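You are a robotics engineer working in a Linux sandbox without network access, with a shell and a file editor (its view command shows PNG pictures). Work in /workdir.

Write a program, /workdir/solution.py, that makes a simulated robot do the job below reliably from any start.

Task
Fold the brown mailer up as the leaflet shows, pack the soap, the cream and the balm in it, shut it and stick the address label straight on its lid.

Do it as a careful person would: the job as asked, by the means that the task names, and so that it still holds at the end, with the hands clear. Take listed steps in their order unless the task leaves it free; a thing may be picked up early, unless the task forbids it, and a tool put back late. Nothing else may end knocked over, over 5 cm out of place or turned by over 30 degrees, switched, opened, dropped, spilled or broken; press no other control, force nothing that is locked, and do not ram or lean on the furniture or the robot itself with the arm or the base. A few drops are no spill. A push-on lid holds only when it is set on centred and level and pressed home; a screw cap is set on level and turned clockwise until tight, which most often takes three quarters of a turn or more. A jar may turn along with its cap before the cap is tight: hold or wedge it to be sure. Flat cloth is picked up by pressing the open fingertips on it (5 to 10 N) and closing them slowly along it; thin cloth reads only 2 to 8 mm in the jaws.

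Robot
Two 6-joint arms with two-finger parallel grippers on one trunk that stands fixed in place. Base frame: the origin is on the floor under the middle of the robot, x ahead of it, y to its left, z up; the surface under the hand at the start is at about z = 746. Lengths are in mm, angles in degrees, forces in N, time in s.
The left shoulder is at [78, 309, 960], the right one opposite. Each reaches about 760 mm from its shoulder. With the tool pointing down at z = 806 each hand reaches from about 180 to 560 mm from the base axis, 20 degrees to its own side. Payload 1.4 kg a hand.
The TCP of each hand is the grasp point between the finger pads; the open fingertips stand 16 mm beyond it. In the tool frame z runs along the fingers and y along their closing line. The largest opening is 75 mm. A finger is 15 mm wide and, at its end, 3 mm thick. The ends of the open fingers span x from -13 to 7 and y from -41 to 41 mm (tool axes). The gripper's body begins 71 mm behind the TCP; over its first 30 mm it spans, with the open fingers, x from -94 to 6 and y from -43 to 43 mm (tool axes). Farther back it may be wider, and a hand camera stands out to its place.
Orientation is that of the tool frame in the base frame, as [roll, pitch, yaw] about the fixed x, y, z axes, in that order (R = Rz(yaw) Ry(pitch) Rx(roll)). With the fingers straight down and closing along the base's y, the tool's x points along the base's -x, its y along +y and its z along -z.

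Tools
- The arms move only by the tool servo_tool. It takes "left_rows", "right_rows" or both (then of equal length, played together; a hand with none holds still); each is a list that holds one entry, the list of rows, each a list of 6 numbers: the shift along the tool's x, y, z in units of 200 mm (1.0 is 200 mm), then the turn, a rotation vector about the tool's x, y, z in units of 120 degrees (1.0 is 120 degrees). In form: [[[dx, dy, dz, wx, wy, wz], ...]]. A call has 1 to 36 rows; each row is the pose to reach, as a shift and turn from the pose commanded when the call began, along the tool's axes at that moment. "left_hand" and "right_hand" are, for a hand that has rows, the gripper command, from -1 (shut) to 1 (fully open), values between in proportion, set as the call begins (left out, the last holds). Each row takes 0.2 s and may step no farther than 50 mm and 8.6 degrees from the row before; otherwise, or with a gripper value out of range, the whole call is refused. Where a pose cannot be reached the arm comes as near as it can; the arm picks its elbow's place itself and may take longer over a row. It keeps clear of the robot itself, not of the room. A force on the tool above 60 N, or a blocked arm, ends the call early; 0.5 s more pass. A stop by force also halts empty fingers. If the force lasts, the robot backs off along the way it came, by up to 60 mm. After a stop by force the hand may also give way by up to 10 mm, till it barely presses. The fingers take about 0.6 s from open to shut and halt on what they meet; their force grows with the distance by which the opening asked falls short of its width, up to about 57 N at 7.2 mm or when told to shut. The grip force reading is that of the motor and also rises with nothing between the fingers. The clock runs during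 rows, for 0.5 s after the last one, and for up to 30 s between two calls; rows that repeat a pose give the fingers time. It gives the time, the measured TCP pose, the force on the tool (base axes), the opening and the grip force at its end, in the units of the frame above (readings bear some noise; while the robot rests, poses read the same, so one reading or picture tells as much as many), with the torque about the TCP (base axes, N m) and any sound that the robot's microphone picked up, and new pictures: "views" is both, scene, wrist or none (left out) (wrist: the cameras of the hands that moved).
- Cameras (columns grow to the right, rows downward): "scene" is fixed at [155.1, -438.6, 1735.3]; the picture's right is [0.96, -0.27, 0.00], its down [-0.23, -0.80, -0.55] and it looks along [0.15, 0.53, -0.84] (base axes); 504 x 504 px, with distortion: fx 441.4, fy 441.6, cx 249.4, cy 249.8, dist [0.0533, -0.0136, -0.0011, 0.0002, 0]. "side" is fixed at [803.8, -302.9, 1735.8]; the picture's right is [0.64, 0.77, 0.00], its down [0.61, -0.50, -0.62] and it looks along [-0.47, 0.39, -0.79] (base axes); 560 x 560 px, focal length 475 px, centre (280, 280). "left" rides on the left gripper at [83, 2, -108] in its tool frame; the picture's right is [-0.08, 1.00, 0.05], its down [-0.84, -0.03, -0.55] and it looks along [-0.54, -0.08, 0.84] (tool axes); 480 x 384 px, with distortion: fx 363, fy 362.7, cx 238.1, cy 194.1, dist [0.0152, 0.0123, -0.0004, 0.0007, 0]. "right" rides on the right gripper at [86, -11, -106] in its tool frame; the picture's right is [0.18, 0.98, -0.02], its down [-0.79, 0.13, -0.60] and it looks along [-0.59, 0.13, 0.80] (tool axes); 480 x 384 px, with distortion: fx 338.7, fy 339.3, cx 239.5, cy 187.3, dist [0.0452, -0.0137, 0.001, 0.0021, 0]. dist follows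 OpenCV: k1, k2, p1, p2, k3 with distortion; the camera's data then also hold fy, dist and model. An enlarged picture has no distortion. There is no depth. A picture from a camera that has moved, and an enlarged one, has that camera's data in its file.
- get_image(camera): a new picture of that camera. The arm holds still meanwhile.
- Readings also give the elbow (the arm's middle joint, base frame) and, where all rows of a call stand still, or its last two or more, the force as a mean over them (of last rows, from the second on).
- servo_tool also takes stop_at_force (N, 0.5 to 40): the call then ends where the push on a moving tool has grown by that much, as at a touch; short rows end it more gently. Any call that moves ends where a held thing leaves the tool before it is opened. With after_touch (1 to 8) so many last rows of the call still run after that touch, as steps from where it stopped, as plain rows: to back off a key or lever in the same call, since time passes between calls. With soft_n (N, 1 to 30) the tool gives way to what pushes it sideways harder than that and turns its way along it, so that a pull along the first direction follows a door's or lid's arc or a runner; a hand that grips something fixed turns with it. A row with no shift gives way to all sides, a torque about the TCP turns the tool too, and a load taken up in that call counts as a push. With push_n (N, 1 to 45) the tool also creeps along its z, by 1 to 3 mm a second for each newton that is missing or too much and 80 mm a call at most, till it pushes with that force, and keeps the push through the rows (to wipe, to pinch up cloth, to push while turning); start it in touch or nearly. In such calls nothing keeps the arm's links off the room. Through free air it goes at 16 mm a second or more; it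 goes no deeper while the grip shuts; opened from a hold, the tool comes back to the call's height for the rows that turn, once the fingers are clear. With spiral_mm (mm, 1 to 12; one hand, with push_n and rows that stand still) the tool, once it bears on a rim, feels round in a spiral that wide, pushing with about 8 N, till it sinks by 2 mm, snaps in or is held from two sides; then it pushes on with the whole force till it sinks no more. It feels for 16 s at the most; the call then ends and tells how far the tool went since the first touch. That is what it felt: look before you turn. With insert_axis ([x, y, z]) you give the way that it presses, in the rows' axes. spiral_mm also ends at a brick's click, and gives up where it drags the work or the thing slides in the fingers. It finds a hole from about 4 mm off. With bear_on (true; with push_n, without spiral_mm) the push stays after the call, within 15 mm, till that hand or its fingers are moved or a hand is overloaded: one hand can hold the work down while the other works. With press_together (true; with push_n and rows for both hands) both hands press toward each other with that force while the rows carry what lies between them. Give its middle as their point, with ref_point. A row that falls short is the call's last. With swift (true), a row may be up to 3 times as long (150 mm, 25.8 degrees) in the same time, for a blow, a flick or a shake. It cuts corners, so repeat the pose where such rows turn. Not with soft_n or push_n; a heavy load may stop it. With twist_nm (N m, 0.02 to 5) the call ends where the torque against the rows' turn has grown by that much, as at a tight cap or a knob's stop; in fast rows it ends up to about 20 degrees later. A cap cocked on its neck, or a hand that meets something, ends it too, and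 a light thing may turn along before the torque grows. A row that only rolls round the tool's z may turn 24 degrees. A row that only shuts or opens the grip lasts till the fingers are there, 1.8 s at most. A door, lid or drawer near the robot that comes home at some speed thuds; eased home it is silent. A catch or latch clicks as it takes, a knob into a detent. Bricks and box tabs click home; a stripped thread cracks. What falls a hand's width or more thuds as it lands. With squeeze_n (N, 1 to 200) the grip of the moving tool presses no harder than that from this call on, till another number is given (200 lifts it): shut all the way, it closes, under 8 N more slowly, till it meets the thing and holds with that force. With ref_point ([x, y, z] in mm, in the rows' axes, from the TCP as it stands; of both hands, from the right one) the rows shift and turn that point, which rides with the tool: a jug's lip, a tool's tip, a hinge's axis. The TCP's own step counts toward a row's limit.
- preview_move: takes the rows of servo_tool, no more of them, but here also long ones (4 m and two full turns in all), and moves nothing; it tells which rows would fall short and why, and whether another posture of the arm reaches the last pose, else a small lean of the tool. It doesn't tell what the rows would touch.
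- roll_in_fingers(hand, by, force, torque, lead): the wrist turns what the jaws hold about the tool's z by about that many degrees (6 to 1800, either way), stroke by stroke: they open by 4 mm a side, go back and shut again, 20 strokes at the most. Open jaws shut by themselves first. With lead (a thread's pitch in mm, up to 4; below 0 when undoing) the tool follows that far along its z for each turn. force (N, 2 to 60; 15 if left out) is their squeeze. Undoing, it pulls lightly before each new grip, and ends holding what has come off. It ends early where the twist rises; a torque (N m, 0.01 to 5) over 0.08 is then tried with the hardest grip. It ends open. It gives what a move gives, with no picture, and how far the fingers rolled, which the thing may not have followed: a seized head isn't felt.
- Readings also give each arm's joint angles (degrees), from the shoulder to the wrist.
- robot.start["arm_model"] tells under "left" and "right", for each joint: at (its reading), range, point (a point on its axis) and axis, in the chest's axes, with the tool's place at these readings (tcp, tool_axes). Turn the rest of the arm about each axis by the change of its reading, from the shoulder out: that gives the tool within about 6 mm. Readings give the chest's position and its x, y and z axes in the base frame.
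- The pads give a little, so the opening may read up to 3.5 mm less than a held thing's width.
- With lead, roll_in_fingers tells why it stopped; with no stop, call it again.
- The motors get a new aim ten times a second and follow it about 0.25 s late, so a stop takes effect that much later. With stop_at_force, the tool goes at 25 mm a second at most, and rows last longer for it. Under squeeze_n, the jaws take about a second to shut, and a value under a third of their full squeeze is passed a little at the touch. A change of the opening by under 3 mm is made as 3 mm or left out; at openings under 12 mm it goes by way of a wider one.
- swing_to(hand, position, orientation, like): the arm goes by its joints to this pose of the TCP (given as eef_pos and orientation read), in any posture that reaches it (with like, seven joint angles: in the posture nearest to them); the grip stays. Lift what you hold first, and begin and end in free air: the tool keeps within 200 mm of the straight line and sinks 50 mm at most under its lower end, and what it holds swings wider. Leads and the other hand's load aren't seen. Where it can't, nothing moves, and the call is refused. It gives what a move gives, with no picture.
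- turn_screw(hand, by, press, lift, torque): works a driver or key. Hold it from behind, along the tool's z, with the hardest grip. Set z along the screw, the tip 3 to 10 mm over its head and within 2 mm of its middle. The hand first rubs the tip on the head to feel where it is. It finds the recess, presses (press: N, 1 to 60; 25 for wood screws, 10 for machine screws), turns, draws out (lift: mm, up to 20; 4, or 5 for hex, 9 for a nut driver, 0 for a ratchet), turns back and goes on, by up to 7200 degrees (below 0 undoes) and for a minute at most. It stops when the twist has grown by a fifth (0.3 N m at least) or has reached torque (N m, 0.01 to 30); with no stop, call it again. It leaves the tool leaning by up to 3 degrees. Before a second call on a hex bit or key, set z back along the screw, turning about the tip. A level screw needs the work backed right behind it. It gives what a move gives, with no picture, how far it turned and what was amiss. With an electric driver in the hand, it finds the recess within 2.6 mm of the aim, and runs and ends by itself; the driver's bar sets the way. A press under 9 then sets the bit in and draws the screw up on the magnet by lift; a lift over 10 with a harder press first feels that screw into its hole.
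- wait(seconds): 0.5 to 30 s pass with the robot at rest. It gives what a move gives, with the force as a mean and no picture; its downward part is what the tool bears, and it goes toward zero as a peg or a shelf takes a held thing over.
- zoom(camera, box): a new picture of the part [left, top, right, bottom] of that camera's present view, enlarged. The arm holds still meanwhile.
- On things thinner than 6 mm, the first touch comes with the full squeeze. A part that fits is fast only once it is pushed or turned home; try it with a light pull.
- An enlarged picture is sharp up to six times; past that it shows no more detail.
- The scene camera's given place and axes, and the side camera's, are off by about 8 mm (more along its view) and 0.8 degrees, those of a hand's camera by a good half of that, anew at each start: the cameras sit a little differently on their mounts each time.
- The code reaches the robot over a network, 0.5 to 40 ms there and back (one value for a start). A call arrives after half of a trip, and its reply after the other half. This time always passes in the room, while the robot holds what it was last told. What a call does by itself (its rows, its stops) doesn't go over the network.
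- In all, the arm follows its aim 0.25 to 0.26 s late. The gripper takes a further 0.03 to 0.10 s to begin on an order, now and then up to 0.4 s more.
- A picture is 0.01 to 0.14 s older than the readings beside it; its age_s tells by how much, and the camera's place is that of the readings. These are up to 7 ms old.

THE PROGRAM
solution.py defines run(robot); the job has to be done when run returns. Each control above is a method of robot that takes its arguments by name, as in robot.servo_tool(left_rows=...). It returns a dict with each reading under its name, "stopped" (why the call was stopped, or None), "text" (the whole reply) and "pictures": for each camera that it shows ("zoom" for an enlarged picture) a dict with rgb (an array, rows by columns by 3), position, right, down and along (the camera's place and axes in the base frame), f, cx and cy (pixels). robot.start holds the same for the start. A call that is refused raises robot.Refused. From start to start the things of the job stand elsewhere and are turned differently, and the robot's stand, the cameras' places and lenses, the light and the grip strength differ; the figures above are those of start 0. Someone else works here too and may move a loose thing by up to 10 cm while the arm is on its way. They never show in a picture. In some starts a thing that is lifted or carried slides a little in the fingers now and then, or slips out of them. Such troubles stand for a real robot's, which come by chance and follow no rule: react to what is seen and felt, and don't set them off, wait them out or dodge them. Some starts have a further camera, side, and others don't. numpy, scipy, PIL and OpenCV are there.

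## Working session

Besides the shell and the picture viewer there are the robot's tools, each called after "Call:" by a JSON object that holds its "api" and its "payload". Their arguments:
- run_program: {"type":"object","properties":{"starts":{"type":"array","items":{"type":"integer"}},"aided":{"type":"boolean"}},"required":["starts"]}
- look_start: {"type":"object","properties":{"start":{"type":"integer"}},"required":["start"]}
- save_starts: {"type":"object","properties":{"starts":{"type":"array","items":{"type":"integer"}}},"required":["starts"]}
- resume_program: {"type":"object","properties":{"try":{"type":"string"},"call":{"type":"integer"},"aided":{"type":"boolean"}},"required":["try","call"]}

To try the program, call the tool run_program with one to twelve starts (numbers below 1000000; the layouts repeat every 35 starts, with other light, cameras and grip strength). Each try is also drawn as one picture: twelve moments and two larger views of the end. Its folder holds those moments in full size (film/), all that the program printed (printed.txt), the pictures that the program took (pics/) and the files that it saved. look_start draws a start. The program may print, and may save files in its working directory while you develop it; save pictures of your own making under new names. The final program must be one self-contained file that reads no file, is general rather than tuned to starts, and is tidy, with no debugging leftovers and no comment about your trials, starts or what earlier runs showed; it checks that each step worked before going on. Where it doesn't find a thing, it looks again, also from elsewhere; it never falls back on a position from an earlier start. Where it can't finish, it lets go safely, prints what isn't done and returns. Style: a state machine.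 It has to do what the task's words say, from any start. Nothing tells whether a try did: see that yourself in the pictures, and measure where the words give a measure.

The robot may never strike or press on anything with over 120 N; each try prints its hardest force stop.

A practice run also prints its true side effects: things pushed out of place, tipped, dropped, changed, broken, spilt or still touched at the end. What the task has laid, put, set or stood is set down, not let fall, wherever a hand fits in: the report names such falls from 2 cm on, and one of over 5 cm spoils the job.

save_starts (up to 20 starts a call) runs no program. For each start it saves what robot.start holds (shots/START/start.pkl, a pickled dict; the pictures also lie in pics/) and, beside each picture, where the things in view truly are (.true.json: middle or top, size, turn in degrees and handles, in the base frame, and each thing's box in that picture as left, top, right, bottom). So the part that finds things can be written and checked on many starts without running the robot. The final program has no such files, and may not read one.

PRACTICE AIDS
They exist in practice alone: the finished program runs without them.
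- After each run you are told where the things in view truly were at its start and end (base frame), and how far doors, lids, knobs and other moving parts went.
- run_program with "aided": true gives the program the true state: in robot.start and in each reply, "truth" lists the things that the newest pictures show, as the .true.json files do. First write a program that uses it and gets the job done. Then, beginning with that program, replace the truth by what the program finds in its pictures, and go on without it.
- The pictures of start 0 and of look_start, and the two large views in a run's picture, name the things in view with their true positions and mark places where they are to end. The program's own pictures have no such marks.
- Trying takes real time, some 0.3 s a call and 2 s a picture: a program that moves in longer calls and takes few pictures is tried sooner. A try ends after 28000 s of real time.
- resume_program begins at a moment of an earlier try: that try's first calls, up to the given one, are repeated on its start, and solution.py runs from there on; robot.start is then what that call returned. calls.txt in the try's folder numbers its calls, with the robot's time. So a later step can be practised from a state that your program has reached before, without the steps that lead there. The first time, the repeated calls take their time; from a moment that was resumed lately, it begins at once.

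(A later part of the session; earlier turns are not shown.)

```bash
cd /workdir && sed -n 298,312p src/b_card.py; cat src/c_rig.py src/d_plan.py
```

```text
        x += step
    return x, info, residual(x), weight


def fit_camera(view, pose, angles, sigma, spreads, only=None):
    """The camera's pose in the mailer frame, with its information matrix and the edges' agreement."""
    def measure(x, spread):
        index, lift, across, found, weight = match_edges(view, nudge(pose, x), angles, spread, only)
        places, _, faces = cut_edges(angles)
        pts = places[index] + lift[:, None] * faces[index]
        return (lambda y: ((view.project(pts, nudge(pose, y)) - found) * across).sum(1)), weight

    x, info, r, weight = refine(np.zeros(6), sigma, measure, spreads)
    good = int(((np.abs(r) < 1.2) & (weight > 0.1)).sum())
    return nudge(pose, x), info, good, good / max(len(r), 1)
from b_card import *  # DEV


# ---------------------------------------------------------------- the arms
# The work frame has the base's axes, with z = 0 on the table top.

TIP = vec(0, 0, 16)
FRICTION = vec(0.15, 0.39, 0.18, 0.14, 0.24, 0.23)
BACKLASH = 0.13
STIFFNESS = vec(78, 78, 74, 14, 14, 11)
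# Errors of an arm: joint zeros, joint scales, sag of the wrist, stand, camera mount.
ERROR_MEAN = np.r_[0, 0.6, 0.4, 0, 0, 0, -0.2, 0, -0.4, 0, -0.2, 0, 0.4, 0.1, 0.2, 0.13,
                   0, 0, 0, 0, -0.9, 0, np.zeros(6)]
ERROR_SIGMA = np.r_[1.2, 1.2, 1.2, 2.5, 2.5, 2.5, 0.3, 0.8, 0.6, 0.7, 0.5, 0.2, 0.3, 0.3, 0.1, 0.1,
                    20, 20, 12, 0.4, 0.5, 1.0, 5, 4, 5, 0.4, 0.4, 0.4]
# Half the thickness of the shut fingers along the tool's z.
FINGER_Z, FINGER_HALF = vec(-63, -53, -12, 16), vec(23.3, 23.3, 6.3, 1.9)


class Failure(Exception):
    """A step that cannot be finished."""


def tool_pose(tip, pointing, front):
    """Tool pose with the fingertips at tip, the fingers along pointing and the camera toward front."""
    z = unit(np.asarray(pointing, float))
    y = unit(np.cross(z, front))
    return tip_pose(tip, np.c_[np.cross(y, z), y, z])


def tip_pose(tip, r):
    return frame(r, np.asarray(tip, float) - r @ TIP)


def shifted(t, d):
    return frame(t[:3, :3], t[:3, 3] + d)


def backed(t, distance):
    return t @ frame(p=(0, 0, -distance))


def reading(reply, hand):
    turn = Rotation.from_euler("xyz", reply[hand + "_orientation"], degrees=True)
    return frame(turn.as_matrix(), reply[hand + "_eef_pos"])


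class Arm:
    """One arm: what it reads, what it was last told, and where its tool truly is."""

    def __init__(self, start, hand, table):
        self.hand, self.chain = hand, Chain(start, hand)
        self.stand = frame(p=(0, 0, -table))
        self.errors = ERROR_MEAN.copy()
        self.aim = reading(start, hand)
        self.mount = inv(self.aim) @ View(start["pictures"][hand]).pose
        self.way, self.push = np.zeros(6), np.zeros(3)
        self.sights, self.outline, self.tint, self.load = [], None, None, []
        self.q, self.slack = self.chain.at, 0.0
        self.read(start)
        self.wanted = self.q

    def read(self, reply):
        seed = np.array(reply[self.hand + "_joint angles"], float)[JOINTS]
        q = self.chain.solve(reading(reply, self.hand), seed)[0]
        self.slack = np.clip(self.slack + (q[0] - self.q[0]) / BACKLASH, -1, 1)
        self.q = q
        self.opening = reply[self.hand + "_grip_width"]
        self.force = np.array(reply.get(self.hand + "_mean force", reply[self.hand + "_contact_force"]), float)

    def true_pose(self, q, slack, errors=None):
        e = self.errors if errors is None else errors
        tool, points, axes = self.chain.links(q)
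        load = (np.cross(apply(tool, vec(-44, 0, -115)) - points[3:5], -0.011 * EZ) * axes[3:5]).sum(1)
        dq = e[:6] + e[6:12] * (q - vec(20, 50, 70, 45, 90, 0)) / 100
        dq[0] -= BACKLASH * slack
        dq[3:5] += e[12:14] * load + e[14:16] * np.tanh(load / 0.1)
        return self.foot(e) @ self.chain.links(q + dq)[0]

    def foot(self, errors):
        """The robot's base frame in the work frame, as this arm finds it."""
        root = self.chain.points[0]
        return self.stand @ frame(rotvec(errors[19:22]), errors[16:19] + root) @ frame(p=-root)

    @property
    def pose(self):
        return self.true_pose(self.q, self.slack)

    @property
    def tip(self):
        return apply(self.pose, TIP)

    @property
    def goal(self):
        return self.true_pose(self.wanted, self.way[0])

    def eye(self, errors=None):
        e = self.errors if errors is None else errors
        return self.mount @ frame(rotvec(e[25:28]), e[22:25])

    def posture(self, poses):
        """Nearly exact joint readings for many true tool poses, and the places of the arm's joints."""
        foot = self.foot(self.errors)
        q, joints = self.chain.posture(inv(foot) @ np.asarray(poses))
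        return q - self.errors[:6], apply(foot, joints)

    def poses(self, postures):
        return self.foot(self.errors) @ self.chain.links(postures + self.errors[:6])[0]

    def lead(self, q, push):
        """How far the joints' commands have to lie ahead for the fingertips to exert this push."""
        tool, points, axes = self.chain.links(q)
        tip = tool[..., None, :3, :3] @ TIP + tool[..., None, :3, 3]
        return np.degrees(np.cross(axes, tip - points) @ push / 1000 / STIFFNESS)

    def lag(self, pose=None):
        """The further push that would bring the fingertips to where they are wanted."""
        leads = np.stack([self.lead(self.q, axis) for axis in np.eye(3)], 1)
        wanted = self.wanted if pose is None else self.joints(pose, self.slack)
        return np.linalg.lstsq(leads / FRICTION[:, None], (wanted - self.q) / FRICTION, rcond=None)[0]

    def joints(self, pose, slack=0.0):
        exact = self.posture(pose)[0]
        q = np.clip(exact, self.chain.low, self.chain.high)
        for _ in range(2):
            q = q + wrap(exact - self.posture(self.true_pose(q, slack))[0])
        return q

    def relaxed(self, pose, margin):
        """The pose, turned about the fingertips as far as it takes to keep the joints off their ends."""
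        for _ in range(8):
            q = self.joints(pose)
            if self.chain.margin(q) >= margin:
                break
            inside = np.clip(q, self.chain.low + margin + 1, self.chain.high - margin - 1)
            pose = tip_pose(apply(pose, TIP), self.true_pose(q + 0.6 * (inside - q), 0.0)[:3, :3])
        return pose

    def rows(self, path, pushes):
        """Rows for true tool poses, led so that the soft joints overcome their friction and exert the pushes."""
        aims = [self.aim]
        for pose, push in zip(path, pushes):
            q = self.joints(pose, self.way[0])
            if -25 < self.chain.margin(q) < 1:
                q = self.joints(self.relaxed(pose, 1), self.way[0])
            if self.chain.margin(q) < -3:
                raise Failure(f"the {self.hand} hand cannot reach its next pose")
            way = np.clip(self.way + (q - self.wanted) / 0.12, -1, 1)
            q[0] += BACKLASH * (way[0] - self.way[0])
            self.wanted, self.way = q, way
            self.push = np.array(push, float)
            lead = FRICTION * way + self.lead(q, self.push)
            aim = self.chain.links(np.clip(q + lead, self.chain.low + 1, self.chain.high - 1))[0]
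            step = gap(aims[-1], aim)
            excess = max(np.linalg.norm(step[:3]) / 49.5, np.linalg.norm(step[3:]) / 8.5)
            aims.append(aim if excess <= 1 else blend(aims[-1], aim, 1 / excess))
        back, self.aim = inv(aims.pop(0)), aims[-1]
        return [[float(v) for v in np.r_[d[:3, 3] / 200, logrot(d[:3, :3]) / 120]] for d in (back @ a for a in aims)]

    def restart(self):
        self.aim, self.wanted, self.way = self.chain.links(self.q)[0], self.q, np.zeros(6)
        self.push = np.zeros(3)

    def view(self, picture):
        """The hand camera's picture, with its true pose and with the fingers masked."""
        view = View(picture)
        view.pose = self.pose @ self.eye()
        for s in (1, -1):
            for rim in ([(7, 16), (-7, 16), (7, -12), (-34, -12)], [(7, -12), (-34, -12), (7, -66), (-96, -50)]):
                corners = [(x, s * (self.opening / 2 + k * np.interp(z - 13 * (z < -20), FINGER_Z, FINGER_HALF)), z)
                           for x, z in rim for k in (0, 1)] + [(7, s * (self.opening / 2 + 23.3), -53)] * (rim[0][1] < 0)
                hull = cv2.convexHull(np.round(view.project(np.array(corners), self.eye())).astype(np.int32))
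                cv2.fillConvexPoly(view.free, hull, 0)
        body = [(x, y, z) for x in (7, -96) for y in (-62, 62) for z in (-60, -80)]
        cv2.fillConvexPoly(view.free, cv2.convexHull(view.project(np.array(body), self.eye()).astype(np.int32)), 0)
        view.free = cv2.erode(view.free, np.ones((7, 7) if self.outline else (31, 31)))
        return view

    def trace_fingers(self, views):
        """Find the outline of the shut fingers in pictures with different backgrounds."""
        view = views[0]
        light = cv2.GaussianBlur(np.median([v.layers[..., 0] for v in views], axis=0), (0, 0), 0.8)
        z = np.r_[np.arange(12, -10, -2.0), np.arange(-16, -48, -3.0)]
        half = np.interp(z, FINGER_Z, FINGER_HALF)
        places = np.vstack([np.c_[0 * z + 6.3, s * half, z] for s in (1, -1)] + [[6.1, 0, 15.6]] * 6)
        outward = np.vstack([np.tile(s * EY, (len(z), 1)) for s in (1, -1)] + [unit(EX + EZ)] * 6)
        px = view.project(places, self.mount)
        across = unit(view.project(places + outward, self.mount) - px)
        shifts = np.stack(np.meshgrid(np.arange(-30, 31), np.arange(-30, 31)), -1).reshape(-1, 1, 2)
        contrast = sample(light, px + shifts + 2 * across) - sample(light, px + shifts - 2 * across)
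        px = px + shifts[np.argmax(contrast.sum(1))]
        offsets = np.arange(-9, 9.1, 0.5)
        rise = np.gradient(np.exp(sample(light, px[:, None] + offsets[:, None] * across[:, None])), axis=1)
        offset, _ = peaks(offsets, rise / rise.max(), 8)
        self.outline = (view, places, across, px + offset[:, None] * across)

    def calibrate(self):
        """Fit the arm's errors to the camera poses that were measured against the blank."""
        def residual(e):
            parts = [root @ gap(seen, inv(place) @ self.true_pose(q, slack, e) @ self.eye(e))
                     for q, slack, place, seen, root in self.sights]
            if self.outline:
                view, places, across, found = self.outline
                parts.append(((view.project(places, self.eye(e)) - found) * across).sum(1) / 3)
            return np.concatenate(parts + [(e - ERROR_MEAN) / ERROR_SIGMA])

        count = 6 * len(self.sights)
        for _ in range(2):
            r = residual(self.errors)
            jac = np.stack([(residual(self.errors + d) - r) / 0.01 for d in 0.01 * np.eye(len(ERROR_MEAN))], 1)
            w = np.ones(len(r))
            for _ in range(8):
                step = -np.linalg.solve(jac.T @ (jac * w[:, None]), jac.T @ (w * r))
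                misfit = ((r + jac @ step)[:count].reshape(-1, 6) ** 2).mean(1)
                w[:count] = np.repeat(1 / (1 + misfit / 3), 6)
            self.errors = self.errors + step
        return misfit


def steps_between(a, b, shift, turn):
    d = gap(a, b)
    return max(1, math.ceil(np.linalg.norm(d[:3]) / shift), math.ceil(np.linalg.norm(d[3:]) / turn))


def through(start, poses, speed):
    """Row poses along straight lines through the given poses, at about speed mm/s."""
    path = []
    for a, b in zip([start] + list(poses), poses):
        n = steps_between(a, b, min(0.2 * speed, 42), 7.0)
        at_tip = frame(p=TIP)
        path += [blend(a @ at_tip, b @ at_tip, (i + 1) / n) @ inv(at_tip) for i in range(n)]
    return path


class Rig:
    """Both arms and the cameras, moved and read in the work frame."""

    def __init__(self, robot):
        self.robot = robot
        start = robot.start
        self.table = start["chest position"][2] - 210
        self.arms = {h: Arm(start, h, self.table) for h in HANDS}
        self.fixed = {c: View(p) for c, p in start["pictures"].items() if c not in HANDS}
        for view in self.fixed.values():
            view.pose = shifted(view.pose, -self.table * EZ)
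        self.heard = ""

    def call(self, tool, **args):
        reply = getattr(self.robot, tool)(**args)
        if "left_eef_pos" in reply:
            for arm in self.arms.values():
                arm.read(reply)
        self.heard += " ".join(str(v) for k, v in reply.items() if "sound" in k or "heard" in k)
        trace(self, tool, args, reply)  # TRACE
        return reply

    def play(self, paths, grips=None, pushes=None, **options):
        """Run row poses for one or both hands, with a push of the fingertips for each row."""
        count = max(len(p) for p in paths.values())
        paths = {h: p + p[-1:] * (count - len(p)) for h, p in paths.items()}
        pushes = {h: list((pushes or {}).get(h, [np.zeros(3)])) for h in paths}
        pushes = {h: p + p[-1:] * (count - len(p)) for h, p in pushes.items()}
        first = 0
        for _ in range(count // 36 + 6):
            part = slice(first, min(first + 36, count))
            args = {h + "_rows": [self.arms[h].rows(p[part], pushes[h][part])] for h, p in paths.items()}
            for h, width in (grips or {}).items():
                args[h + "_hand"] = float(np.clip(width / 37.5 - 1, -1, 1))
            reply = self.call("servo_tool", **args, **options)
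            stopped = reply["stopped"] or ""
            if "left the tool" in stopped and len(paths) == 1:
                # Card that springs away from the fingers counts as lost; whoever carries checks the grip.
                row = re.search(r"row (\d+)", stopped)
                first = min(first + int(row[1]), part.stop) - 1 if row else part.stop - 1
                self.arms[next(iter(paths))].restart()
                continue
            if stopped or any("out of reach" in key for key in reply):
                for h in paths:
                    self.settle(h, reply)
                break
            for h in paths:
                if abs(self.arms[h].way[0]) == 1:
                    self.arms[h].slack = self.arms[h].way[0]
            first = part.stop
            if first == count:
                return
        raise Failure(f"a move of the {' and '.join(paths)} hand ended early")

    def settle(self, hand, reply):
        """After a call that ended early, command the hand to where it is."""
        self.arms[hand].restart()
        try:
            self.call("swing_to", hand=hand, position=list(reply[hand + "_eef_pos"]),
                      orientation=list(reply[hand + "_orientation"]))
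        except self.robot.Refused:
            pass

    def line(self, hand, poses, speed=100, grip=None, push=(0, 0, 0), **options):
        path = through(self.arms[hand].goal, poses, speed)
        self.play({hand: path}, None if grip is None else {hand: grip}, {hand: [vec(*push)]}, **options)

    def press(self, hand, push, rows=3):
        arm = self.arms[hand]
        self.play({hand: [arm.goal] * rows}, None, {hand: np.linspace(arm.push, push, rows + 1)[1:]})

    def grip(self, hand, width, rows=3, **options):
        self.play({hand: [self.arms[hand].goal] * rows}, {hand: width}, **options)

    def sweep(self, hand, a, b):
        """Row poses from a to b: the fingertips go straight while the wrist turns the way its joints allow."""
        arm = self.arms[hand]
        qa, qb = arm.joints(a), arm.joints(b)
        pa, pb = apply(a, TIP), apply(b, TIP)
        n = steps_between(a, b, 40, 7.0)
        for _ in range(30):
            path = [tip_pose(pa + s * (pb - pa), arm.true_pose(qa + s * (qb - qa), 0.0)[:3, :3])
                    for s in np.arange(1, n + 1) / n]
            if arm.chain.margin(arm.posture(path)[0]).min() < 1:
                path = [arm.true_pose(qa + s * (qb - qa), 0.0) for s in np.arange(1, n + 1) / n]
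            if all(steps_between(p, q, 44, 7.6) == 1 for p, q in zip([a] + path, path)):
                break
            n += 1 + n // 10
        return path

    def picture(self, camera):
        picture = self.call("get_image", camera=camera)["pictures"][camera]
        if camera in HANDS:
            return self.arms[camera].view(picture)
        view = View(picture)
        view.pose = self.fixed[camera].pose
        return view

    def close_up(self, camera, points):
        """An enlarged picture from a fixed camera that takes in these points."""
        whole = self.fixed[camera]
        px = whole.project(points, whole.pose)
        size = np.array(whole.rgb.shape[1::-1])
        half = np.clip(0.5 * np.ptp(px, axis=0).max() + 6, size.min() / 12, size.min() / 2)
        middle = np.clip(0.5 * (px.min(0) + px.max(0)), half, size - half)
        box = [int(round(v)) for v in np.r_[middle - half, middle + half]]
        view = View(self.call("zoom", camera=camera, box=box)["pictures"]["zoom"])
        view.pose = whole.pose
        return view
from c_rig import *  # DEV


# ---------------------------------------------------------------- room to move

def hand_spheres(opening):
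    """Spheres (x, y, z, radius) in tool axes that fill the gripper and its camera."""
    spheres = []
    for z in (14.5, 11.5, 8.5, 5.5, 2, -2, -7, -13, -21, -31, -42, -53):
        r = np.interp(z, FINGER_Z, FINGER_HALF) / 2
        back = np.interp(z, (-53, -46, -33, 16), (-95, -73, -53, -6))
        for x in np.linspace(6.5 - r, back + 1.3 * r, 2 + int((6.5 - back) / (8 + 2 * r))):
            spheres += [(x, s * (opening / 2 + r), z, r + 0.5) for s in (1, -1)]
    reach = max(39, opening / 2 + 24) - 11
    spheres += [(x, y, -74, 14) for x in np.linspace(-4, -85, 4) for y in np.linspace(-reach, reach, 4)]
    spheres += [(-44, 0, z, 30) for z in (-105, -135)] + [(-80, 0, -98, 17), (84, 0, -120, 21)]
    spheres += [(x, 0, -120, 9) for x in (-5, 15, 35, 55)]
    return np.array(spheres, float)


LINK_BLEND = np.array([np.eye(5)[i] * (1 - s) + np.eye(5)[i + 1] * s for i in (0, 1) for s in np.arange(0, 1, 0.2)]
                      + list(np.eye(5)[2:]))
LINK_RADII = vec(48, 38, 38, 38, 48, 52, 42, 38, 38, 38, 44, 40, 48)


def body_spheres(arm, poses, opening=0.0, loaded=False):
    """Centres (pose, sphere, 3) and radii of the whole arm at these tool poses, and its joints' margins."""
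    poses = np.asarray(poses)
    q, joints = arm.posture(poses)
    hand = np.vstack([hand_spheres(opening), *arm.load * loaded])
    centres = hand[:, :3] @ np.swapaxes(poses[..., :3, :3], -1, -2) + poses[..., None, :3, 3]
    return np.concatenate([centres, LINK_BLEND @ joints], -2), np.r_[hand[:, 3], LINK_RADII], arm.chain.margin(q)


Block = namedtuple("Block", "place half")


def box_distance(points, place, half):
    d = np.abs(apply(inv(place), points)) - half
    return np.linalg.norm(np.maximum(d, 0), axis=-1) + np.minimum(d.max(-1), 0)


def plate_gap(arm, q, opening, push=np.zeros(3)):
    """Room left before the robot would refuse these postures as too near its own mounting plate."""
    tools = arm.chain.links(q + arm.lead(q, push))[0]
    hand = hand_spheres(opening)
    hand = np.vstack([hand[hand[:, 3] > 6], (-44, 0, -175, 38)])
    centres = hand[:, :3] @ np.swapaxes(tools[..., :3, :3], -1, -2) + tools[..., None, :3, 3]
    plate = frame(p=arm.chain.points[0] * vec(1, 0, 1) - 80 * EZ)
    return (box_distance(centres, plate, vec(126, 430, 36)) - hand[:, 3]).min(-1)


def sphere_gap(a, ra, b, rb):
    """Least gap between two sets of spheres; leading axes broadcast."""
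    a, b = a.astype(np.float32), b.astype(np.float32)
    d2 = (a * a).sum(-1)[..., :, None] + (b * b).sum(-1)[..., None, :] - 2 * a @ np.swapaxes(b, -1, -2)
    return (np.sqrt(np.maximum(d2, 0)) - (ra[:, None] + rb).astype(np.float32)).min((-1, -2))


def card_distance(points, place, angles, skip=()):
    """Distance of points from the mailer's panels."""
    best = np.full(points.shape[:-1], 90.0)
    for name, t in folded(angles).items():
        if name not in skip:
            p = apply(inv(place @ t), points)
            above = np.maximum(np.abs(p[..., 2] - MID) - MID, 0)
            near = above < best
            beside = PANELS[name].outside(p[near][:, :2])
            best[near] = np.minimum(best[near], np.where(above[near] > 0, np.hypot(above[near], np.maximum(beside, 0)),
                                                         np.maximum(beside, -6)))
    return best


# How far (mm) a degree of each joint moves the hand.
LEVER = vec(8, 8, 7, 4.5, 3.5, 2)


def joint_line(a, b):
    return np.linspace(a, b, 2 + int(np.linalg.norm((b - a) * LEVER) / 7))[1:]


def search_way(start, goal, free):
    """Corners of a free way in joint space, found by growing a tree from each end."""
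    random = np.random.default_rng(0)
    trees = [[(start, None)], [(goal, None)]]

    def grow(tree, aim):
        i = int(np.argmin([np.linalg.norm((aim - q) * LEVER) for q, _ in tree]))
        line = joint_line(tree[i][0], aim)
        count = 0
        for first in range(0, len(line), 12):
            if count == first:
                count += int(np.cumprod(free(line[first:first + 12])).sum())
        if count > 2 or count == len(line):
            tree.append((line[-1 if count == len(line) else count - 2], i))
        return count == len(line)

    def branch(tree, i):
        return [] if i is None else [tree[i][0]] + branch(tree, tree[i][1])

    for turn in range(1500):
        near, far = trees[turn % 2], trees[1 - turn % 2]
        aim = near[random.integers(len(near))][0] + random.normal(size=6) * random.choice((20, 50, 110)) / LEVER
        if grow(near, aim) and grow(far, aim):
            way = branch(trees[0], -1)[::-1] + branch(trees[1], -1)[1:]
            short = [0]
            while short[-1] < len(way) - 1:
                short.append(next(k for k in range(len(way) - 1, short[-1], -1)
                                  if k == short[-1] + 1 or free(joint_line(way[short[-1]], way[k])).all()))
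            return [way[k] for k in short]
    return None


def leaning(heading, tilt, spin):
    """Tool axes with the wrist leant by tilt toward heading and the camera toward about spin (degrees)."""
    return rot(rot(EZ, heading) @ EY, tilt) @ rot(EZ, spin + 180) @ DOWN


def all_leanings():
    turns = []
    for tilt in range(0, 101, 11):
        count = max(1, round(32 * math.sin(math.radians(tilt))))
        turns += [leaning(360 * i / count, tilt, spin) for i in range(count) for spin in range(0, 360, 18)]
    return np.array(turns)


LEANINGS = all_leanings()
STANCES = np.array([leaning(spin, tilt, spin) for spin in range(0, 360, 10) for tilt in range(-30, 31, 10)])


def poses_at(points, turns, spot=TIP):
    """Tool poses with these axes that bring the tool's spot to the points."""
    poses = np.tile(np.eye(4), (len(turns), 1, 1))
    poses[:, :3, :3], poses[:, :3, 3] = turns, points - turns @ spot
    return poses


def turn_between(a, b):
    """Angles (degrees) between each of the axes a and each of the axes b."""
    return np.degrees(np.arccos(np.clip((a.reshape(-1, 9) @ b.reshape(-1, 9).T - 1) / 2, -1, 1)))
```

```bash
cd /workdir && for n in 133 105 120; do echo "--- $n"; tools/nr 066 $n "CHECKPOINT align" "CHECKPOINT tip" 170 | head -42; done
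```

```text
--- 133
[64] == CHECKPOINT align box[464, 63, 748] yaw-17 tilt0
[64] folding place [33.7 440. 95. 24.]
[69] look [0. -0. -0.] 
[69] slide left 90/20/180 0.00
[71] slide right -90/20/180 0.10
[74] slide [-1.6 1.9 0.] l at [3. 138.3 3.1] err [14.4 -6.7 -0.5] F [1.6 -4.1 6.] w 0.00 
[74] slide [1.4 2.3 0.] r at [0.8 -123.7 0.6] err [-8.3 -19.5 -3.] F [-4.2 -6.8 12.7] w 0.00 
[75] slide [-2.7 2.7 0.] l at [-26.8 152.6 2.9] err [12.6 -2.9 -0.8] F [6.2 -2.4 6.6] w 0.00 box[464, 64, 748] yaw-17 tilt0
[75] slide [2.7 2.7 0.] r at [7.6 -107.2 0.6] err [-8.8 -19. -3.1] F [-11.5 -6.9 11.6] w 0.00 
[76] slide [-2.7 2.7 0.] l at [-55.3 153.7 2.9] err [9.9 4.9 -0.8] F [5.1 -0.6 7.2] w 0.00 box[463, 64, 748] yaw-17 tilt0
[76] slide [2.7 2.7 0.] r at [16.4 -96.1 1.1] err [-8.4 -11.7 -2.5] F [-12. -5.5 10.8] w 0.00 
[77] slide [-2.7 2.4 0.] l at [-72.2 151.3 2.3] err [13.4 10.1 -1.3] F [9.3 1.2 8.7] w 0.00 box[463, 65, 748] yaw-16 tilt0
[77] slide [2.7 2.7 0.] r at [23.7 -90.5 1.5] err [-13. -13.7 -2.2] F [-7.5 -5.1 8.6] w 0.00 
[78] slide [-2.7 1.3 0.] l at [-83.6 149.4 2.5] err [19.1 17.5 -1.1] F [7.4 1.3 7.7] w 0.00 
[78] slide [2.7 2.7 0.] r at [22.2 -91.8 2.7] err [-27.3 -25.3 -0.9] F [-13.5 -7.1 11.6] w 0.00 
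[79] slide [-2.7 0.5 0.] l at [-84.1 149. 2.4] err [18.6 17.1 -1.2] F [7.1 2.8 8.3] w 0.00 
[79] slide [2.7 2.7 0.] r at [22.3 -91.7 3.1] err [-27.2 -25.2 -0.6] F [-7.8 -5.5 11.9] w 0.00 
[86] look [25. -33. -40.] box[464, 65, 748] yaw-16 tilt0
[86] slide left 90/20/180 0.00
[88] slide right -90/20/180 0.04
[91] slide [-1.3 1.8 0.] l at [6.5 137.2 2.9] err [12.4 -8.7 -0.7] F [5.3 -3.5 5.6] w 0.00 
[91] slide [1.5 2.2 0.] r at [1.5 -122.6 0.3] err [-10. -19.1 -3.3] F [-6.8 -6.5 10.9] w 0.00 
[92] slide [-2.7 2.7 0.] l at [-18.8 152.8 2.7] err [13.4 -4. -1.] F [7.6 -2.1 7.5] w 0.00 box[463, 66, 748] yaw-16 tilt0
[92] slide [2.7 2.7 0.] r at [9.4 -109. 0.7] err [-10.5 -21.1 -3.] F [-7.2 -4.8 11.7] w 0.00 
[93] slide [-2.7 2.7 0.] l at [-48.1 155.2 2.6] err [12.8 5.9 -1.] F [7.6 -0.4 7.9] w 0.00 box[463, 67, 748] yaw-16 tilt0
[93] slide [2.7 2.7 0.] r at [15.1 -97.3 1.2] err [-9.5 -11.7 -2.4] F [-8.7 -6.1 9.9] w 0.00 
[94] slide [-2.7 2.4 0.] l at [-68.7 151. 2.3] err [13.5 9.6 -1.3] F [6.7 0.3 8.1] w 0.00 box[463, 67, 748] yaw-15 tilt0
[94] slide [2.7 2.7 0.] r at [22.4 -92.5 2.2] err [-12.8 -13.2 -1.5] F [-11.4 -5.7 9.2] w 0.00 
[95] slide [-2.7 1.5 0.] l at [-79. 150. 2.4] err [20. 17.6 -1.2] F [7.4 2.3 7.9] w 0.00 
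[95] slide [2.7 2.7 0.] r at [23.7 -91.5 2.4] err [-24.3 -21.7 -1.2] F [-12.2 -6.5 11.4] w 0.00 
[96] slide [-2.7 0.7 0.] l at [-78.8 149. 2.5] err [20.2 16.7 -1.1] F [6.7 2.4 8.5] w 0.00 
[96] slide [2.7 2.7 0.] r at [23.9 -91.4 2.7] err [-24.1 -21.5 -1.] F [-8.2 -6. 11.2] w 0.00 
[103] look [24. -31. -39.] 
[103] slide left 90/20/180 0.00
[105] slide right -90/20/180 0.00
[108] slide [-1.2 1.9 0.] l at [12.3 133.8 3.1] err [11.7 -9.4 -0.5] F [6.8 -5. 6.9] w 0.00 
[108] slide [1.8 1.7 0.] r at [1.1 -123.9 0.5] err [-14. -17.5 -3.2] F [-7.4 -6.3 9.8] w 0.00 
[109] slide [-2.6 2.7 0.] l at [-11.6 150.7 3.] err [11.5 -2.6 -0.7] F [7.1 -1.9 7.5] w 0.00 box[463, 68, 748] yaw-15 tilt0
[109] slide [2.7 2.7 0.] r at [9.5 -108.2 1.3] err [-15.5 -16.1 -2.3] F [-7.5 -5.9 9.9] w 0.00 
[110] slide [-2.7 2.7 0.] l at [-42.5 155. 2.6] err [13.2 6.4 -1.] F [6.7 -0.7 8.9] w 0.00 
[110] slide [2.7 2.7 0.] r at [13.7 -96.4 2.1] err [-11.5 -8.5 -1.6] F [1.4 -3.1 10.2] w 0.00 
[111] slide [-2.7 2.7 0.] l at [-62.9 151. 2.5] err [15. 9.2 -1.1] F [6.5 0.7 8.] w 0.00 box[463, 69, 748] yaw-14 tilt0
--- 105
[66] == CHECKPOINT align box[387, 97, 747] yaw10 tilt0
[66] folding place [20.8 400. 65. 21.5]
[71] look [0. 0. -0.] 
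[71] slide left 90/20/180 0.00
[73] slide right -90/20/180 0.00
[76] slide [-0. -0.2 0.] l at [35.9 100.1 2.6] err [-0.6 2.9 -1.1] F [1.5 1.6 4.2] w 0.00 box[388, 94, 747] yaw11 tilt0
[76] slide [0.7 -1. 0.] r at [-13.5 -140.6 1.8] err [-6.7 8.5 -1.8] F [-2.3 2.1 7.1] w 0.00 
[77] slide [-0.1 -1.2 0.] l at [30.9 88.1 2.4] err [0.4 6.9 -1.2] F [2. 4.4 7.1] w 0.00 box[389, 89, 747] yaw12 tilt0
[77] slide [1.1 -1.8 0.] r at [-0.5 -162.2 1.7] err [-5.8 5.4 -1.9] F [-5.5 2. 7.5] w 0.00 
[78] slide [-0.1 -1.1 0.] l at [29.1 83.5 2.5] err [-1.4 2.3 -1.1] F [1.1 2.5 4.4] w 0.00 
[78] slide [1.4 -2.5 0.] r at [0.6 -163.5 1.8] err [-4.7 4.1 -1.9] F [-2.2 3.1 7.5] w 0.00 
[85] look [-14.4 34.7 -8.5] 
[85] slide left 90/20/180 0.00
[87] slide right -90/20/180 0.00
[90] slide [0. -0.6 0.] l at [41.6 106.9 2.5] err [0.4 2.9 -1.1] F [1.7 3.6 6.2] w 0.00 box[390, 86, 747] yaw13 tilt0
[90] slide [0.5 -0.8 0.] r at [-21.8 -135.3 1.9] err [-6.7 4.3 -1.8] F [-5.7 1.6 7.2] w 0.00 
[91] slide [0. -1.2 0.] l at [36. 91.7 2.2] err [0.8 3.7 -1.4] F [2.3 2.7 6.7] w 0.00 box[391, 82, 747] yaw14 tilt0
[91] slide [1.1 -1.3 0.] r at [-9.6 -154.5 2.] err [-6.7 4.6 -1.7] F [-4.4 3.4 6.3] w 0.00 
[92] slide [-0. -1.3 0.] l at [35.2 89.7 2.3] err [0. 1.7 -1.3] F [1.5 3. 6.4] w 0.00 
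[92] slide [1.4 -1.3 0.] r at [-7.6 -157.8 2.] err [-4.6 1.3 -1.7] F [-2.3 2.4 7.7] w 0.00 
[99] look [-12.3 27.7 -6.5] 
[99] slide left 90/20/180 0.00
[101] slide right -90/20/180 0.00
[104] slide [-0. -0.7 0.] l at [45.7 111.1 2.4] err [1. 4.8 -1.2] F [1.6 3.3 6.8] w 0.00 box[392, 81, 747] yaw14 tilt0
[104] slide [0.6 -1.2 0.] r at [-26.7 -127.7 2.5] err [-6.7 7.4 -1.2] F [1.1 2.4 5.5] w 0.00 
[105] slide [0.1 -1.2 0.] l at [39.5 96.4 2.6] err [-0.6 2.8 -1.] F [0.9 2.9 6.4] w 0.00 box[392, 79, 747] yaw14 tilt0
[105] slide [1.2 -1.7 0.] r at [-17.2 -146.4 1.9] err [-6.3 4.7 -1.7] F [-3.4 2.4 6.8] w 0.00 
[106] slide [0.1 -1.1 0.] l at [38.9 95.3 2.2] err [-1.2 1.7 -1.4] F [0.7 1.7 6.2] w 0.00 
[106] slide [1.7 -2. 0.] r at [-16.4 -147.7 1.7] err [-5.5 3.5 -1.9] F [-4.8 3.4 10.2] w 0.00 
[113] look [-11.2 24.7 -6.5] 
[113] slide left 90/20/180 0.00
[115] slide right -90/20/180 0.00
[118] slide [-0. -0.4 0.] l at [40.3 99.3 2.5] err [0.4 2.6 -1.2] F [4.9 3.9 7.8] w 0.00 box[394, 73, 747] yaw16 tilt0
[118] slide [0.7 -1.3 0.] r at [-19.3 -140.2 1.9] err [-8.1 7.8 -1.8] F [-3.8 2.6 6.7] w 0.00 
[119] slide [-0.1 -0.5 0.] l at [40. 98.7 2.1] err [0.1 2. -1.6] F [0.9 3.9 6.] w 0.00 
[119] slide [1.2 -2.3 0.] r at [-18.3 -142.2 2.2] err [-7.2 5.8 -1.4] F [-4.2 2.4 7.7] w 0.00 
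[121] FAILURE the blank does not slide to its place ['state_align']
[123] wall 194 cpu 8
--- 120
[60] == CHECKPOINT align box[475, 45, 758] yaw18 tilt0
[60] folding place [6.1 450. -70. 4.]
[65] look [0. -0. -0.] 
[65] slide left 90/20/180 0.00
[67] slide right -90/20/180 0.00
[70] slide [0.3 -2.7 0.] l at [32.1 119.9 1.4] err [6.2 22.2 -2.2] F [-2.5 8.9 13.1] w 0.00 
[70] slide [-2. -2.7 0.] r at [-16.8 -127.9 1.1] err [17.8 17. -2.6] F [4.9 7.8 5.8] w 0.00 
[71] slide [0.7 -2.7 0.] l at [29.7 109.4 1.8] err [12. 37. -1.9] F [3. 12.6 13.9] w 0.00 box[474, 39, 758] yaw17 tilt0
[71] slide [-2.7 -2.7 0.] r at [-41.2 -158.7 1.1] err [14.2 8. -2.6] F [5.4 5.9 5.6] w 0.00 
[72] slide [1.1 -2.7 0.] l at [25. 92.4 1.7] err [15.5 45.7 -2.] F [-1.8 12.9 12.1] w 0.00 box[472, 27, 758] yaw15 tilt0
[72] slide [-2.7 -2.7 0.] r at [-63. -181.8 1.5] err [13.1 6.5 -2.2] F [8. 7.8 6.7] w 0.00 
[73] slide [1.4 -2.7 0.] l at [20.5 74.8 1.5] err [19.4 54.1 -2.1] F [-5.2 15.7 12.1] w 0.00 box[470, 16, 758] yaw14 tilt0
[73] slide [-2.7 -2.7 0.] r at [-83. -203.1 1.] err [13.6 6.3 -2.6] F [6.1 4.6 6.3] w 0.00 
[74] slide [1.5 -2.7 0.] l at [16.6 59.1 1.8] err [21.2 55.8 -1.8] F [-1.3 13.7 12.9] w 0.00 box[470, 5, 758] yaw14 tilt0
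[74] slide [-2.7 -2.7 0.] r at [-98.9 -220.3 -0.8] err [11.4 3. -4.5] F [7.3 6.3 5.1] w 0.00 
[75] slide [1.5 -2.7 0.] l at [14.1 50.5 1.7] err [18.7 47.3 -2.] F [-3.6 12.5 13.2] w 0.00 box[470, -2, 758] yaw14 tilt0
[75] slide [-2.7 -2.7 0.] r at [-99. -220.2 -1.1] err [11.3 3.1 -4.8] F [5.9 5.6 4.5] w 0.00 
[82] look [25.6 75.1 10.] box[470, -3, 758] yaw14 tilt0
[82] slide left 90/20/180 0.00
[84] slide right -90/20/180 0.00
[87] slide [0. -2.7 0.] l at [27. 121. 1.7] err [5.6 24.7 -2.] F [-1.7 10.4 12.6] w 0.00 
[87] slide [-2.1 -2.7 0.] r at [-16.6 -132.5 1.7] err [17.1 15.1 -1.9] F [6.5 5.4 4.] w 0.00 
[88] slide [0.1 -2.7 0.] l at [23.9 106.1 2.] err [10.7 37.5 -1.7] F [1. 10.1 9.5] w 0.00 box[468, -11, 758] yaw13 tilt0
[88] slide [-2.7 -2.7 0.] r at [-42.8 -166.1 1.8] err [15.1 5.1 -1.9] F [4.5 7.5 4.4] w 0.00 
[89] slide [0.3 -2.7 0.] l at [21. 95.1 1.4] err [13.5 45.4 -2.2] F [-2.7 14. 11.4] w 0.00 box[466, -18, 758] yaw12 tilt0
[89] slide [-2.7 -2.7 0.] r at [-59.4 -181.6 1.9] err [14.5 5. -1.8] F [5.9 5.3 5.2] w 0.00 
[90] slide [0.5 -2.7 0.] l at [20.9 93.3 2.2] err [13.4 43.6 -1.4] F [5.1 10.4 13.7] w 0.00 box[466, -19, 758] yaw12 tilt0
[90] slide [-2.7 -2.7 0.] r at [-60.9 -182.9 1.3] err [13. 3.7 -2.3] F [5.6 4.8 4.9] w 0.00 
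[97] look [21.6 59.1 8.] 
[97] slide left 90/20/180 0.00
[99] slide right -90/20/180 0.00
[102] slide [0.3 -2.7 0.] l at [25.2 121.2 1.9] err [4.8 22.1 -1.8] F [3.4 6.8 11.3] w 0.00 
[102] slide [-1.8 -2.7 0.] r at [-14.2 -128.7 1.6] err [14.9 17.3 -2.1] F [5.1 6.2 4.4] w 0.00 
[103] slide [0.5 -2.7 0.] l at [24. 114.9 2.] err [8.3 32.5 -1.7] F [0.3 12.4 13.9] w 0.00 box[465, -23, 758] yaw12 tilt0
[103] slide [-2.7 -2.7 0.] r at [-29.8 -152.1 1.7] err [13.8 8.4 -2.] F [8.4 7. 5.4] w 0.00 
[104] slide [0.7 -2.7 0.] l at [22.7 106.8 2.1] err [11.8 41.4 -1.5] F [4.6 12.1 13.5] w 0.00 box[463, -28, 758] yaw11 tilt0
[104] slide [-2.7 -2.7 0.] r at [-43.9 -167.4 1.7] err [14. 7.4 -2.] F [6.5 5.1 5.6] w 0.00 
[105] slide [1. -2.7 0.] l at [22.6 107. 1.9] err [11.7 41.5 -1.7] F [0.1 11.8 13.3] w 0.00 
[105] slide [-2.7 -2.7 0.] r at [-44.3 -167.5 1.3] err [13.7 7.4 -2.4] F [5.2 4.7 5.8] w 0.00 
[112] look [18.6 49.1 7.] box[463, -29, 758] yaw11 tilt0
[112] slide left 90/20/180 0.00
[114] slide right -90/20/180 0.00
```

```bash
cd /workdir && sed -n 1,82p src/g_sight.py; cat tools/data.py; cat exp/job.py; cat tools/layouts.py | head -40
```

```text
from f_moves import *  # DEV


# ---------------------------------------------------------------- finding things
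# Colours are taken relative to the blank's brown, which cancels each camera's cast.

BOARD, CARTON_HEIGHT, FEEDER_HEIGHT = 6.0, 18.5, 75.0
CARTONS = {"cream": vec(97, 30), "balm": vec(70, 22), "soap": vec(82, 48)}
LABEL = vec(57, 38, 0)
CORNERS = np.array([(x, y, z) for x in (1, -1) for y in (1, -1) for z in (1, -1)], float)


def corners(block):
    return apply(block.place, CORNERS * block.half)


def coloured(view, tint, name, brightness=0.25):
    """The pixels that have this thing's colour."""
    light, red, yellow = np.moveaxis(cv2.GaussianBlur(view.layers, (0, 0), 0.7) - tint, -1, 0)
    mask = {"soap": (red < -0.35) & (yellow > -0.18), "cream": (yellow < -0.42) & (red < -0.22), "balm": red > 0.13,
            "paper": (light > brightness) & (yellow < -0.1) & (np.abs(red + 0.16) < 0.1)}[name]
    return (mask & (view.free > 0.99)).astype(np.uint8)


def patches(mask, link):
    """Convex outlines of the largest patches in a mask; gaps up to link pixels are bridged."""
    count, labels = cv2.connectedComponents(cv2.dilate(mask, np.ones((link, link))))
    sizes = np.bincount(labels[mask > 0], minlength=count)
    return [cv2.convexHull(np.argwhere((labels == i) & (mask > 0))[:, ::-1].astype(np.float32))[:, 0]
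            for i in np.argsort(-sizes)[:3] if sizes[i] > 60]


def white_patches(view, tint, link):
    """Outlines of white patches, the brightest first."""
    for brightness in (0.6, 0.42, 0.25, 0.1):
        yield from patches(cv2.morphologyEx(coloured(view, tint, "paper", brightness), cv2.MORPH_OPEN, np.ones((3, 3))), link)


def fit_carton(view, tint, name):
    """The carton whose outline matches a patch of its colour, if one shows whole."""
    clear = cv2.erode(view.free, np.ones((5, 5)), borderValue=0)
    ways = np.array([polar(1, a) for a in range(0, 360, 10)]).T

    def carton(x):
        return Block(placed(*x[:3], BOARD + CARTON_HEIGHT / 2), vec(*x[3:], CARTON_HEIGHT) / 2)

    for hull in patches(coloured(view, tint, name), 9):
        if sample(clear, hull).min() < 0.99:
            continue
        flat = view.on_plane(hull, view.pose, BOARD + CARTON_HEIGHT / 2)
        middle, size, yaw = cv2.minAreaRect(flat[:, :2].astype(np.float32))
        reach = (hull @ ways).max(0) + 1.3
        fit = least_squares(lambda x: (view.project(corners(carton(x)), view.pose) @ ways).max(0) - reach,
                            np.r_[middle, yaw + 90 * (size[1] > size[0]), CARTONS[name]], loss="soft_l1", max_nfev=30)
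        if (np.abs(fit.x[3:] - CARTONS[name]) < 3 + 0.15 * CARTONS[name]).all() and fit.fun.std() < 2:
            return carton(fit.x)
    return None


def label_rim():
    """Points along the label's edges and their outward normals, in the label's frame."""
    parts = [(LABEL * (n + k * np.cross(EZ, n)), n) for n in (EX, -EX, EY, -EY) for k in np.linspace(-0.85, 0.85, 18)]
    return map(np.array, zip(*parts))


def fit_label(view, tint, height):
    """The label's place, if it shows lying at about this height."""
    points, normals = label_rim()
    for hull in white_patches(view, tint, 3):
        middle, size, yaw = cv2.minAreaRect(view.on_plane(hull, view.pose, height)[:, :2].astype(np.float32))
        if np.abs(np.sort(size) - 2 * LABEL[1::-1] - 4).max() > 20:
            continue
        place = placed(*middle, wrap(yaw + 90 * (size[1] > size[0]), 180), height)

        def measure(x, spread):
            px, outside = (view.project(apply(place @ placed(*x), p), view.pose) for p in (points, points + normals))
            across = unit(outside - px)
            offsets, values, free = profiles(view, px, across, np.ceil(2.5 * spread + 3))
            white = np.exp(values[..., 0] - tint[0]) - 2 * values[..., 2]
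            fall = -ndimage.gaussian_filter1d(white, 1.5, axis=1, order=1) * ndimage.minimum_filter1d(free, 9, axis=1)
            offset, strength = peaks(offsets, fall / 0.06, spread)
            found = px + offset[:, None] * across
"""offline access to logged pictures with the program's own classes"""
import sys,pickle,os,glob,numpy as np,json,time
sys.path.insert(0,'/workdir/tools')
from sheet import sheet
src='\n'.join(l for f in sorted(glob.glob('/workdir/src/[a-z]_*.py')) for l in open(f).read().split('\n') if not l.endswith('# DEV'))
open('/tmp/all.py','w').write(src); G={'__name__':'sol','CHECKPOINT':''}; exec(compile(src,'/tmp/all.py','exec'),G)
globals().update({k:v for k,v in G.items() if k!='__name__'}); thaw=G['_thaw']
def load(run): return pickle.load(open(glob.glob(f'/workdir/runs/{run}')[0]+'/log.pkl','rb'))
def job_of(run,k=0,cls='Labeller'):
    f=sorted(glob.glob(f'/workdir/runs/{run}/ck_*.pkl'),key=lambda f:int(f.split('_')[-1][:-4]))[k]
    c=G.get('Job',G[cls]); job=c.__new__(c); job.__dict__.update(thaw(pickle.load(open(f,'rb'))[1])); job.arms=job.rig.arms; return job
def view_of(job,e):
    for h,a in job.arms.items(): a.q,a.slack,a.opening=e['q'][h]
    (c,p),=e['reply']['pictures'].items()
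    if c in HANDS: return c,job.arms[c].view(p)
    v=View(p); c=min(e['fixed'],key=lambda k:np.linalg.norm(e['fixed'][k][:2,3]-v.pose[:2,3])); v.pose=job.rig.fixed[c].pose; return c,v
def pics(L): return [e for e in L if e['reply'].get('pictures')]
def all_truth(L):
    T={}
    for e in L:
        for t in e['reply'].get('truth',[]): T.setdefault(t['name'],t)
    return T
def work_from_true(job,T):
    m=T['brown mailer']; return job.place@inv(placed(*m['centre'][:2],m['yaw']+90,m['centre'][2]-1.5))
def main(robot):
    job=revive(Job,robot); job.run()
from dev import *
def things(n):
    T={}
    for f in glob.glob(f'/workdir/shots/{n}/pics/*.true.json'):
        for t in json.load(open(f))['things']: T[t['name']]=t
    return T
if __name__=='__main__':
  ims=[]
  for n in range(35):
    T=things(n); k=.2
    im=np.full((int(720*k),int(1400*k),3),255,np.uint8)
    def px(p): p=np.array(p); return np.round(np.c_[(700-p[:,1])*k,(820-p[:,0])*k]*16).astype(np.int32)
    m=T['brown mailer']; M=placed(*m['centre'][:2],m['yaw']+90)
    for nme,p in PANELS.items(): cv2.fillPoly(im,[px(apply(M,np.c_[p.outline,0*p.outline[:,0]]))],(200,150,90) if nme!='bottom' else (150,100,50),cv2.LINE_AA,4)
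    for nme,c in (('order board',(180,180,120)),('soap',(0,160,0)),('cream',(0,0,255)),('balm',(255,120,0)),('label feeder',(60,60,60)),('address label',(200,200,255))):
        if nme in T:
            t=T[nme]; P=placed(*t['centre'][:2],t['yaw']); a,b=np.array(t['size'][:2])/2
            cv2.fillPoly(im,[px(apply(P,[(a,b,0),(-a,b,0),(-a,-b,0),(a,-b,0)]))],c,cv2.LINE_AA,4)
    for nme,t in T.items():
        if 'drawer' in nme:
            h=np.array(t['handles'][0])-np.array(t['axis'])*t['now']; d=np.cross(t['axis'],EZ)
            cv2.polylines(im,[px([h-900*d,h+900*d])],False,(255,0,0),1,cv2.LINE_AA,4)
        if 'corners' in t: cv2.polylines(im,[px(t['corners'])],True,(200,0,200),1,cv2.LINE_AA,4)
    cv2.polylines(im,[px([(172,422),(172,-422)])],False,(0,0,0),1,cv2.LINE_AA,4)
    cv2.drawMarker(im,tuple(int(v) for v in px([(350,0)])[0]//16),(0,0,0),cv2.MARKER_CROSS,6)
    cv2.putText(im,'%d: %d %d %d'%(n,*m['centre'][:2],m['yaw']+90),(3,12),0,.4,(0,0,0),1); im[-1]=0; im[:,-1]=0
    ims.append(im)
  sheet(ims,5,'/workdir/view/a.png')
```

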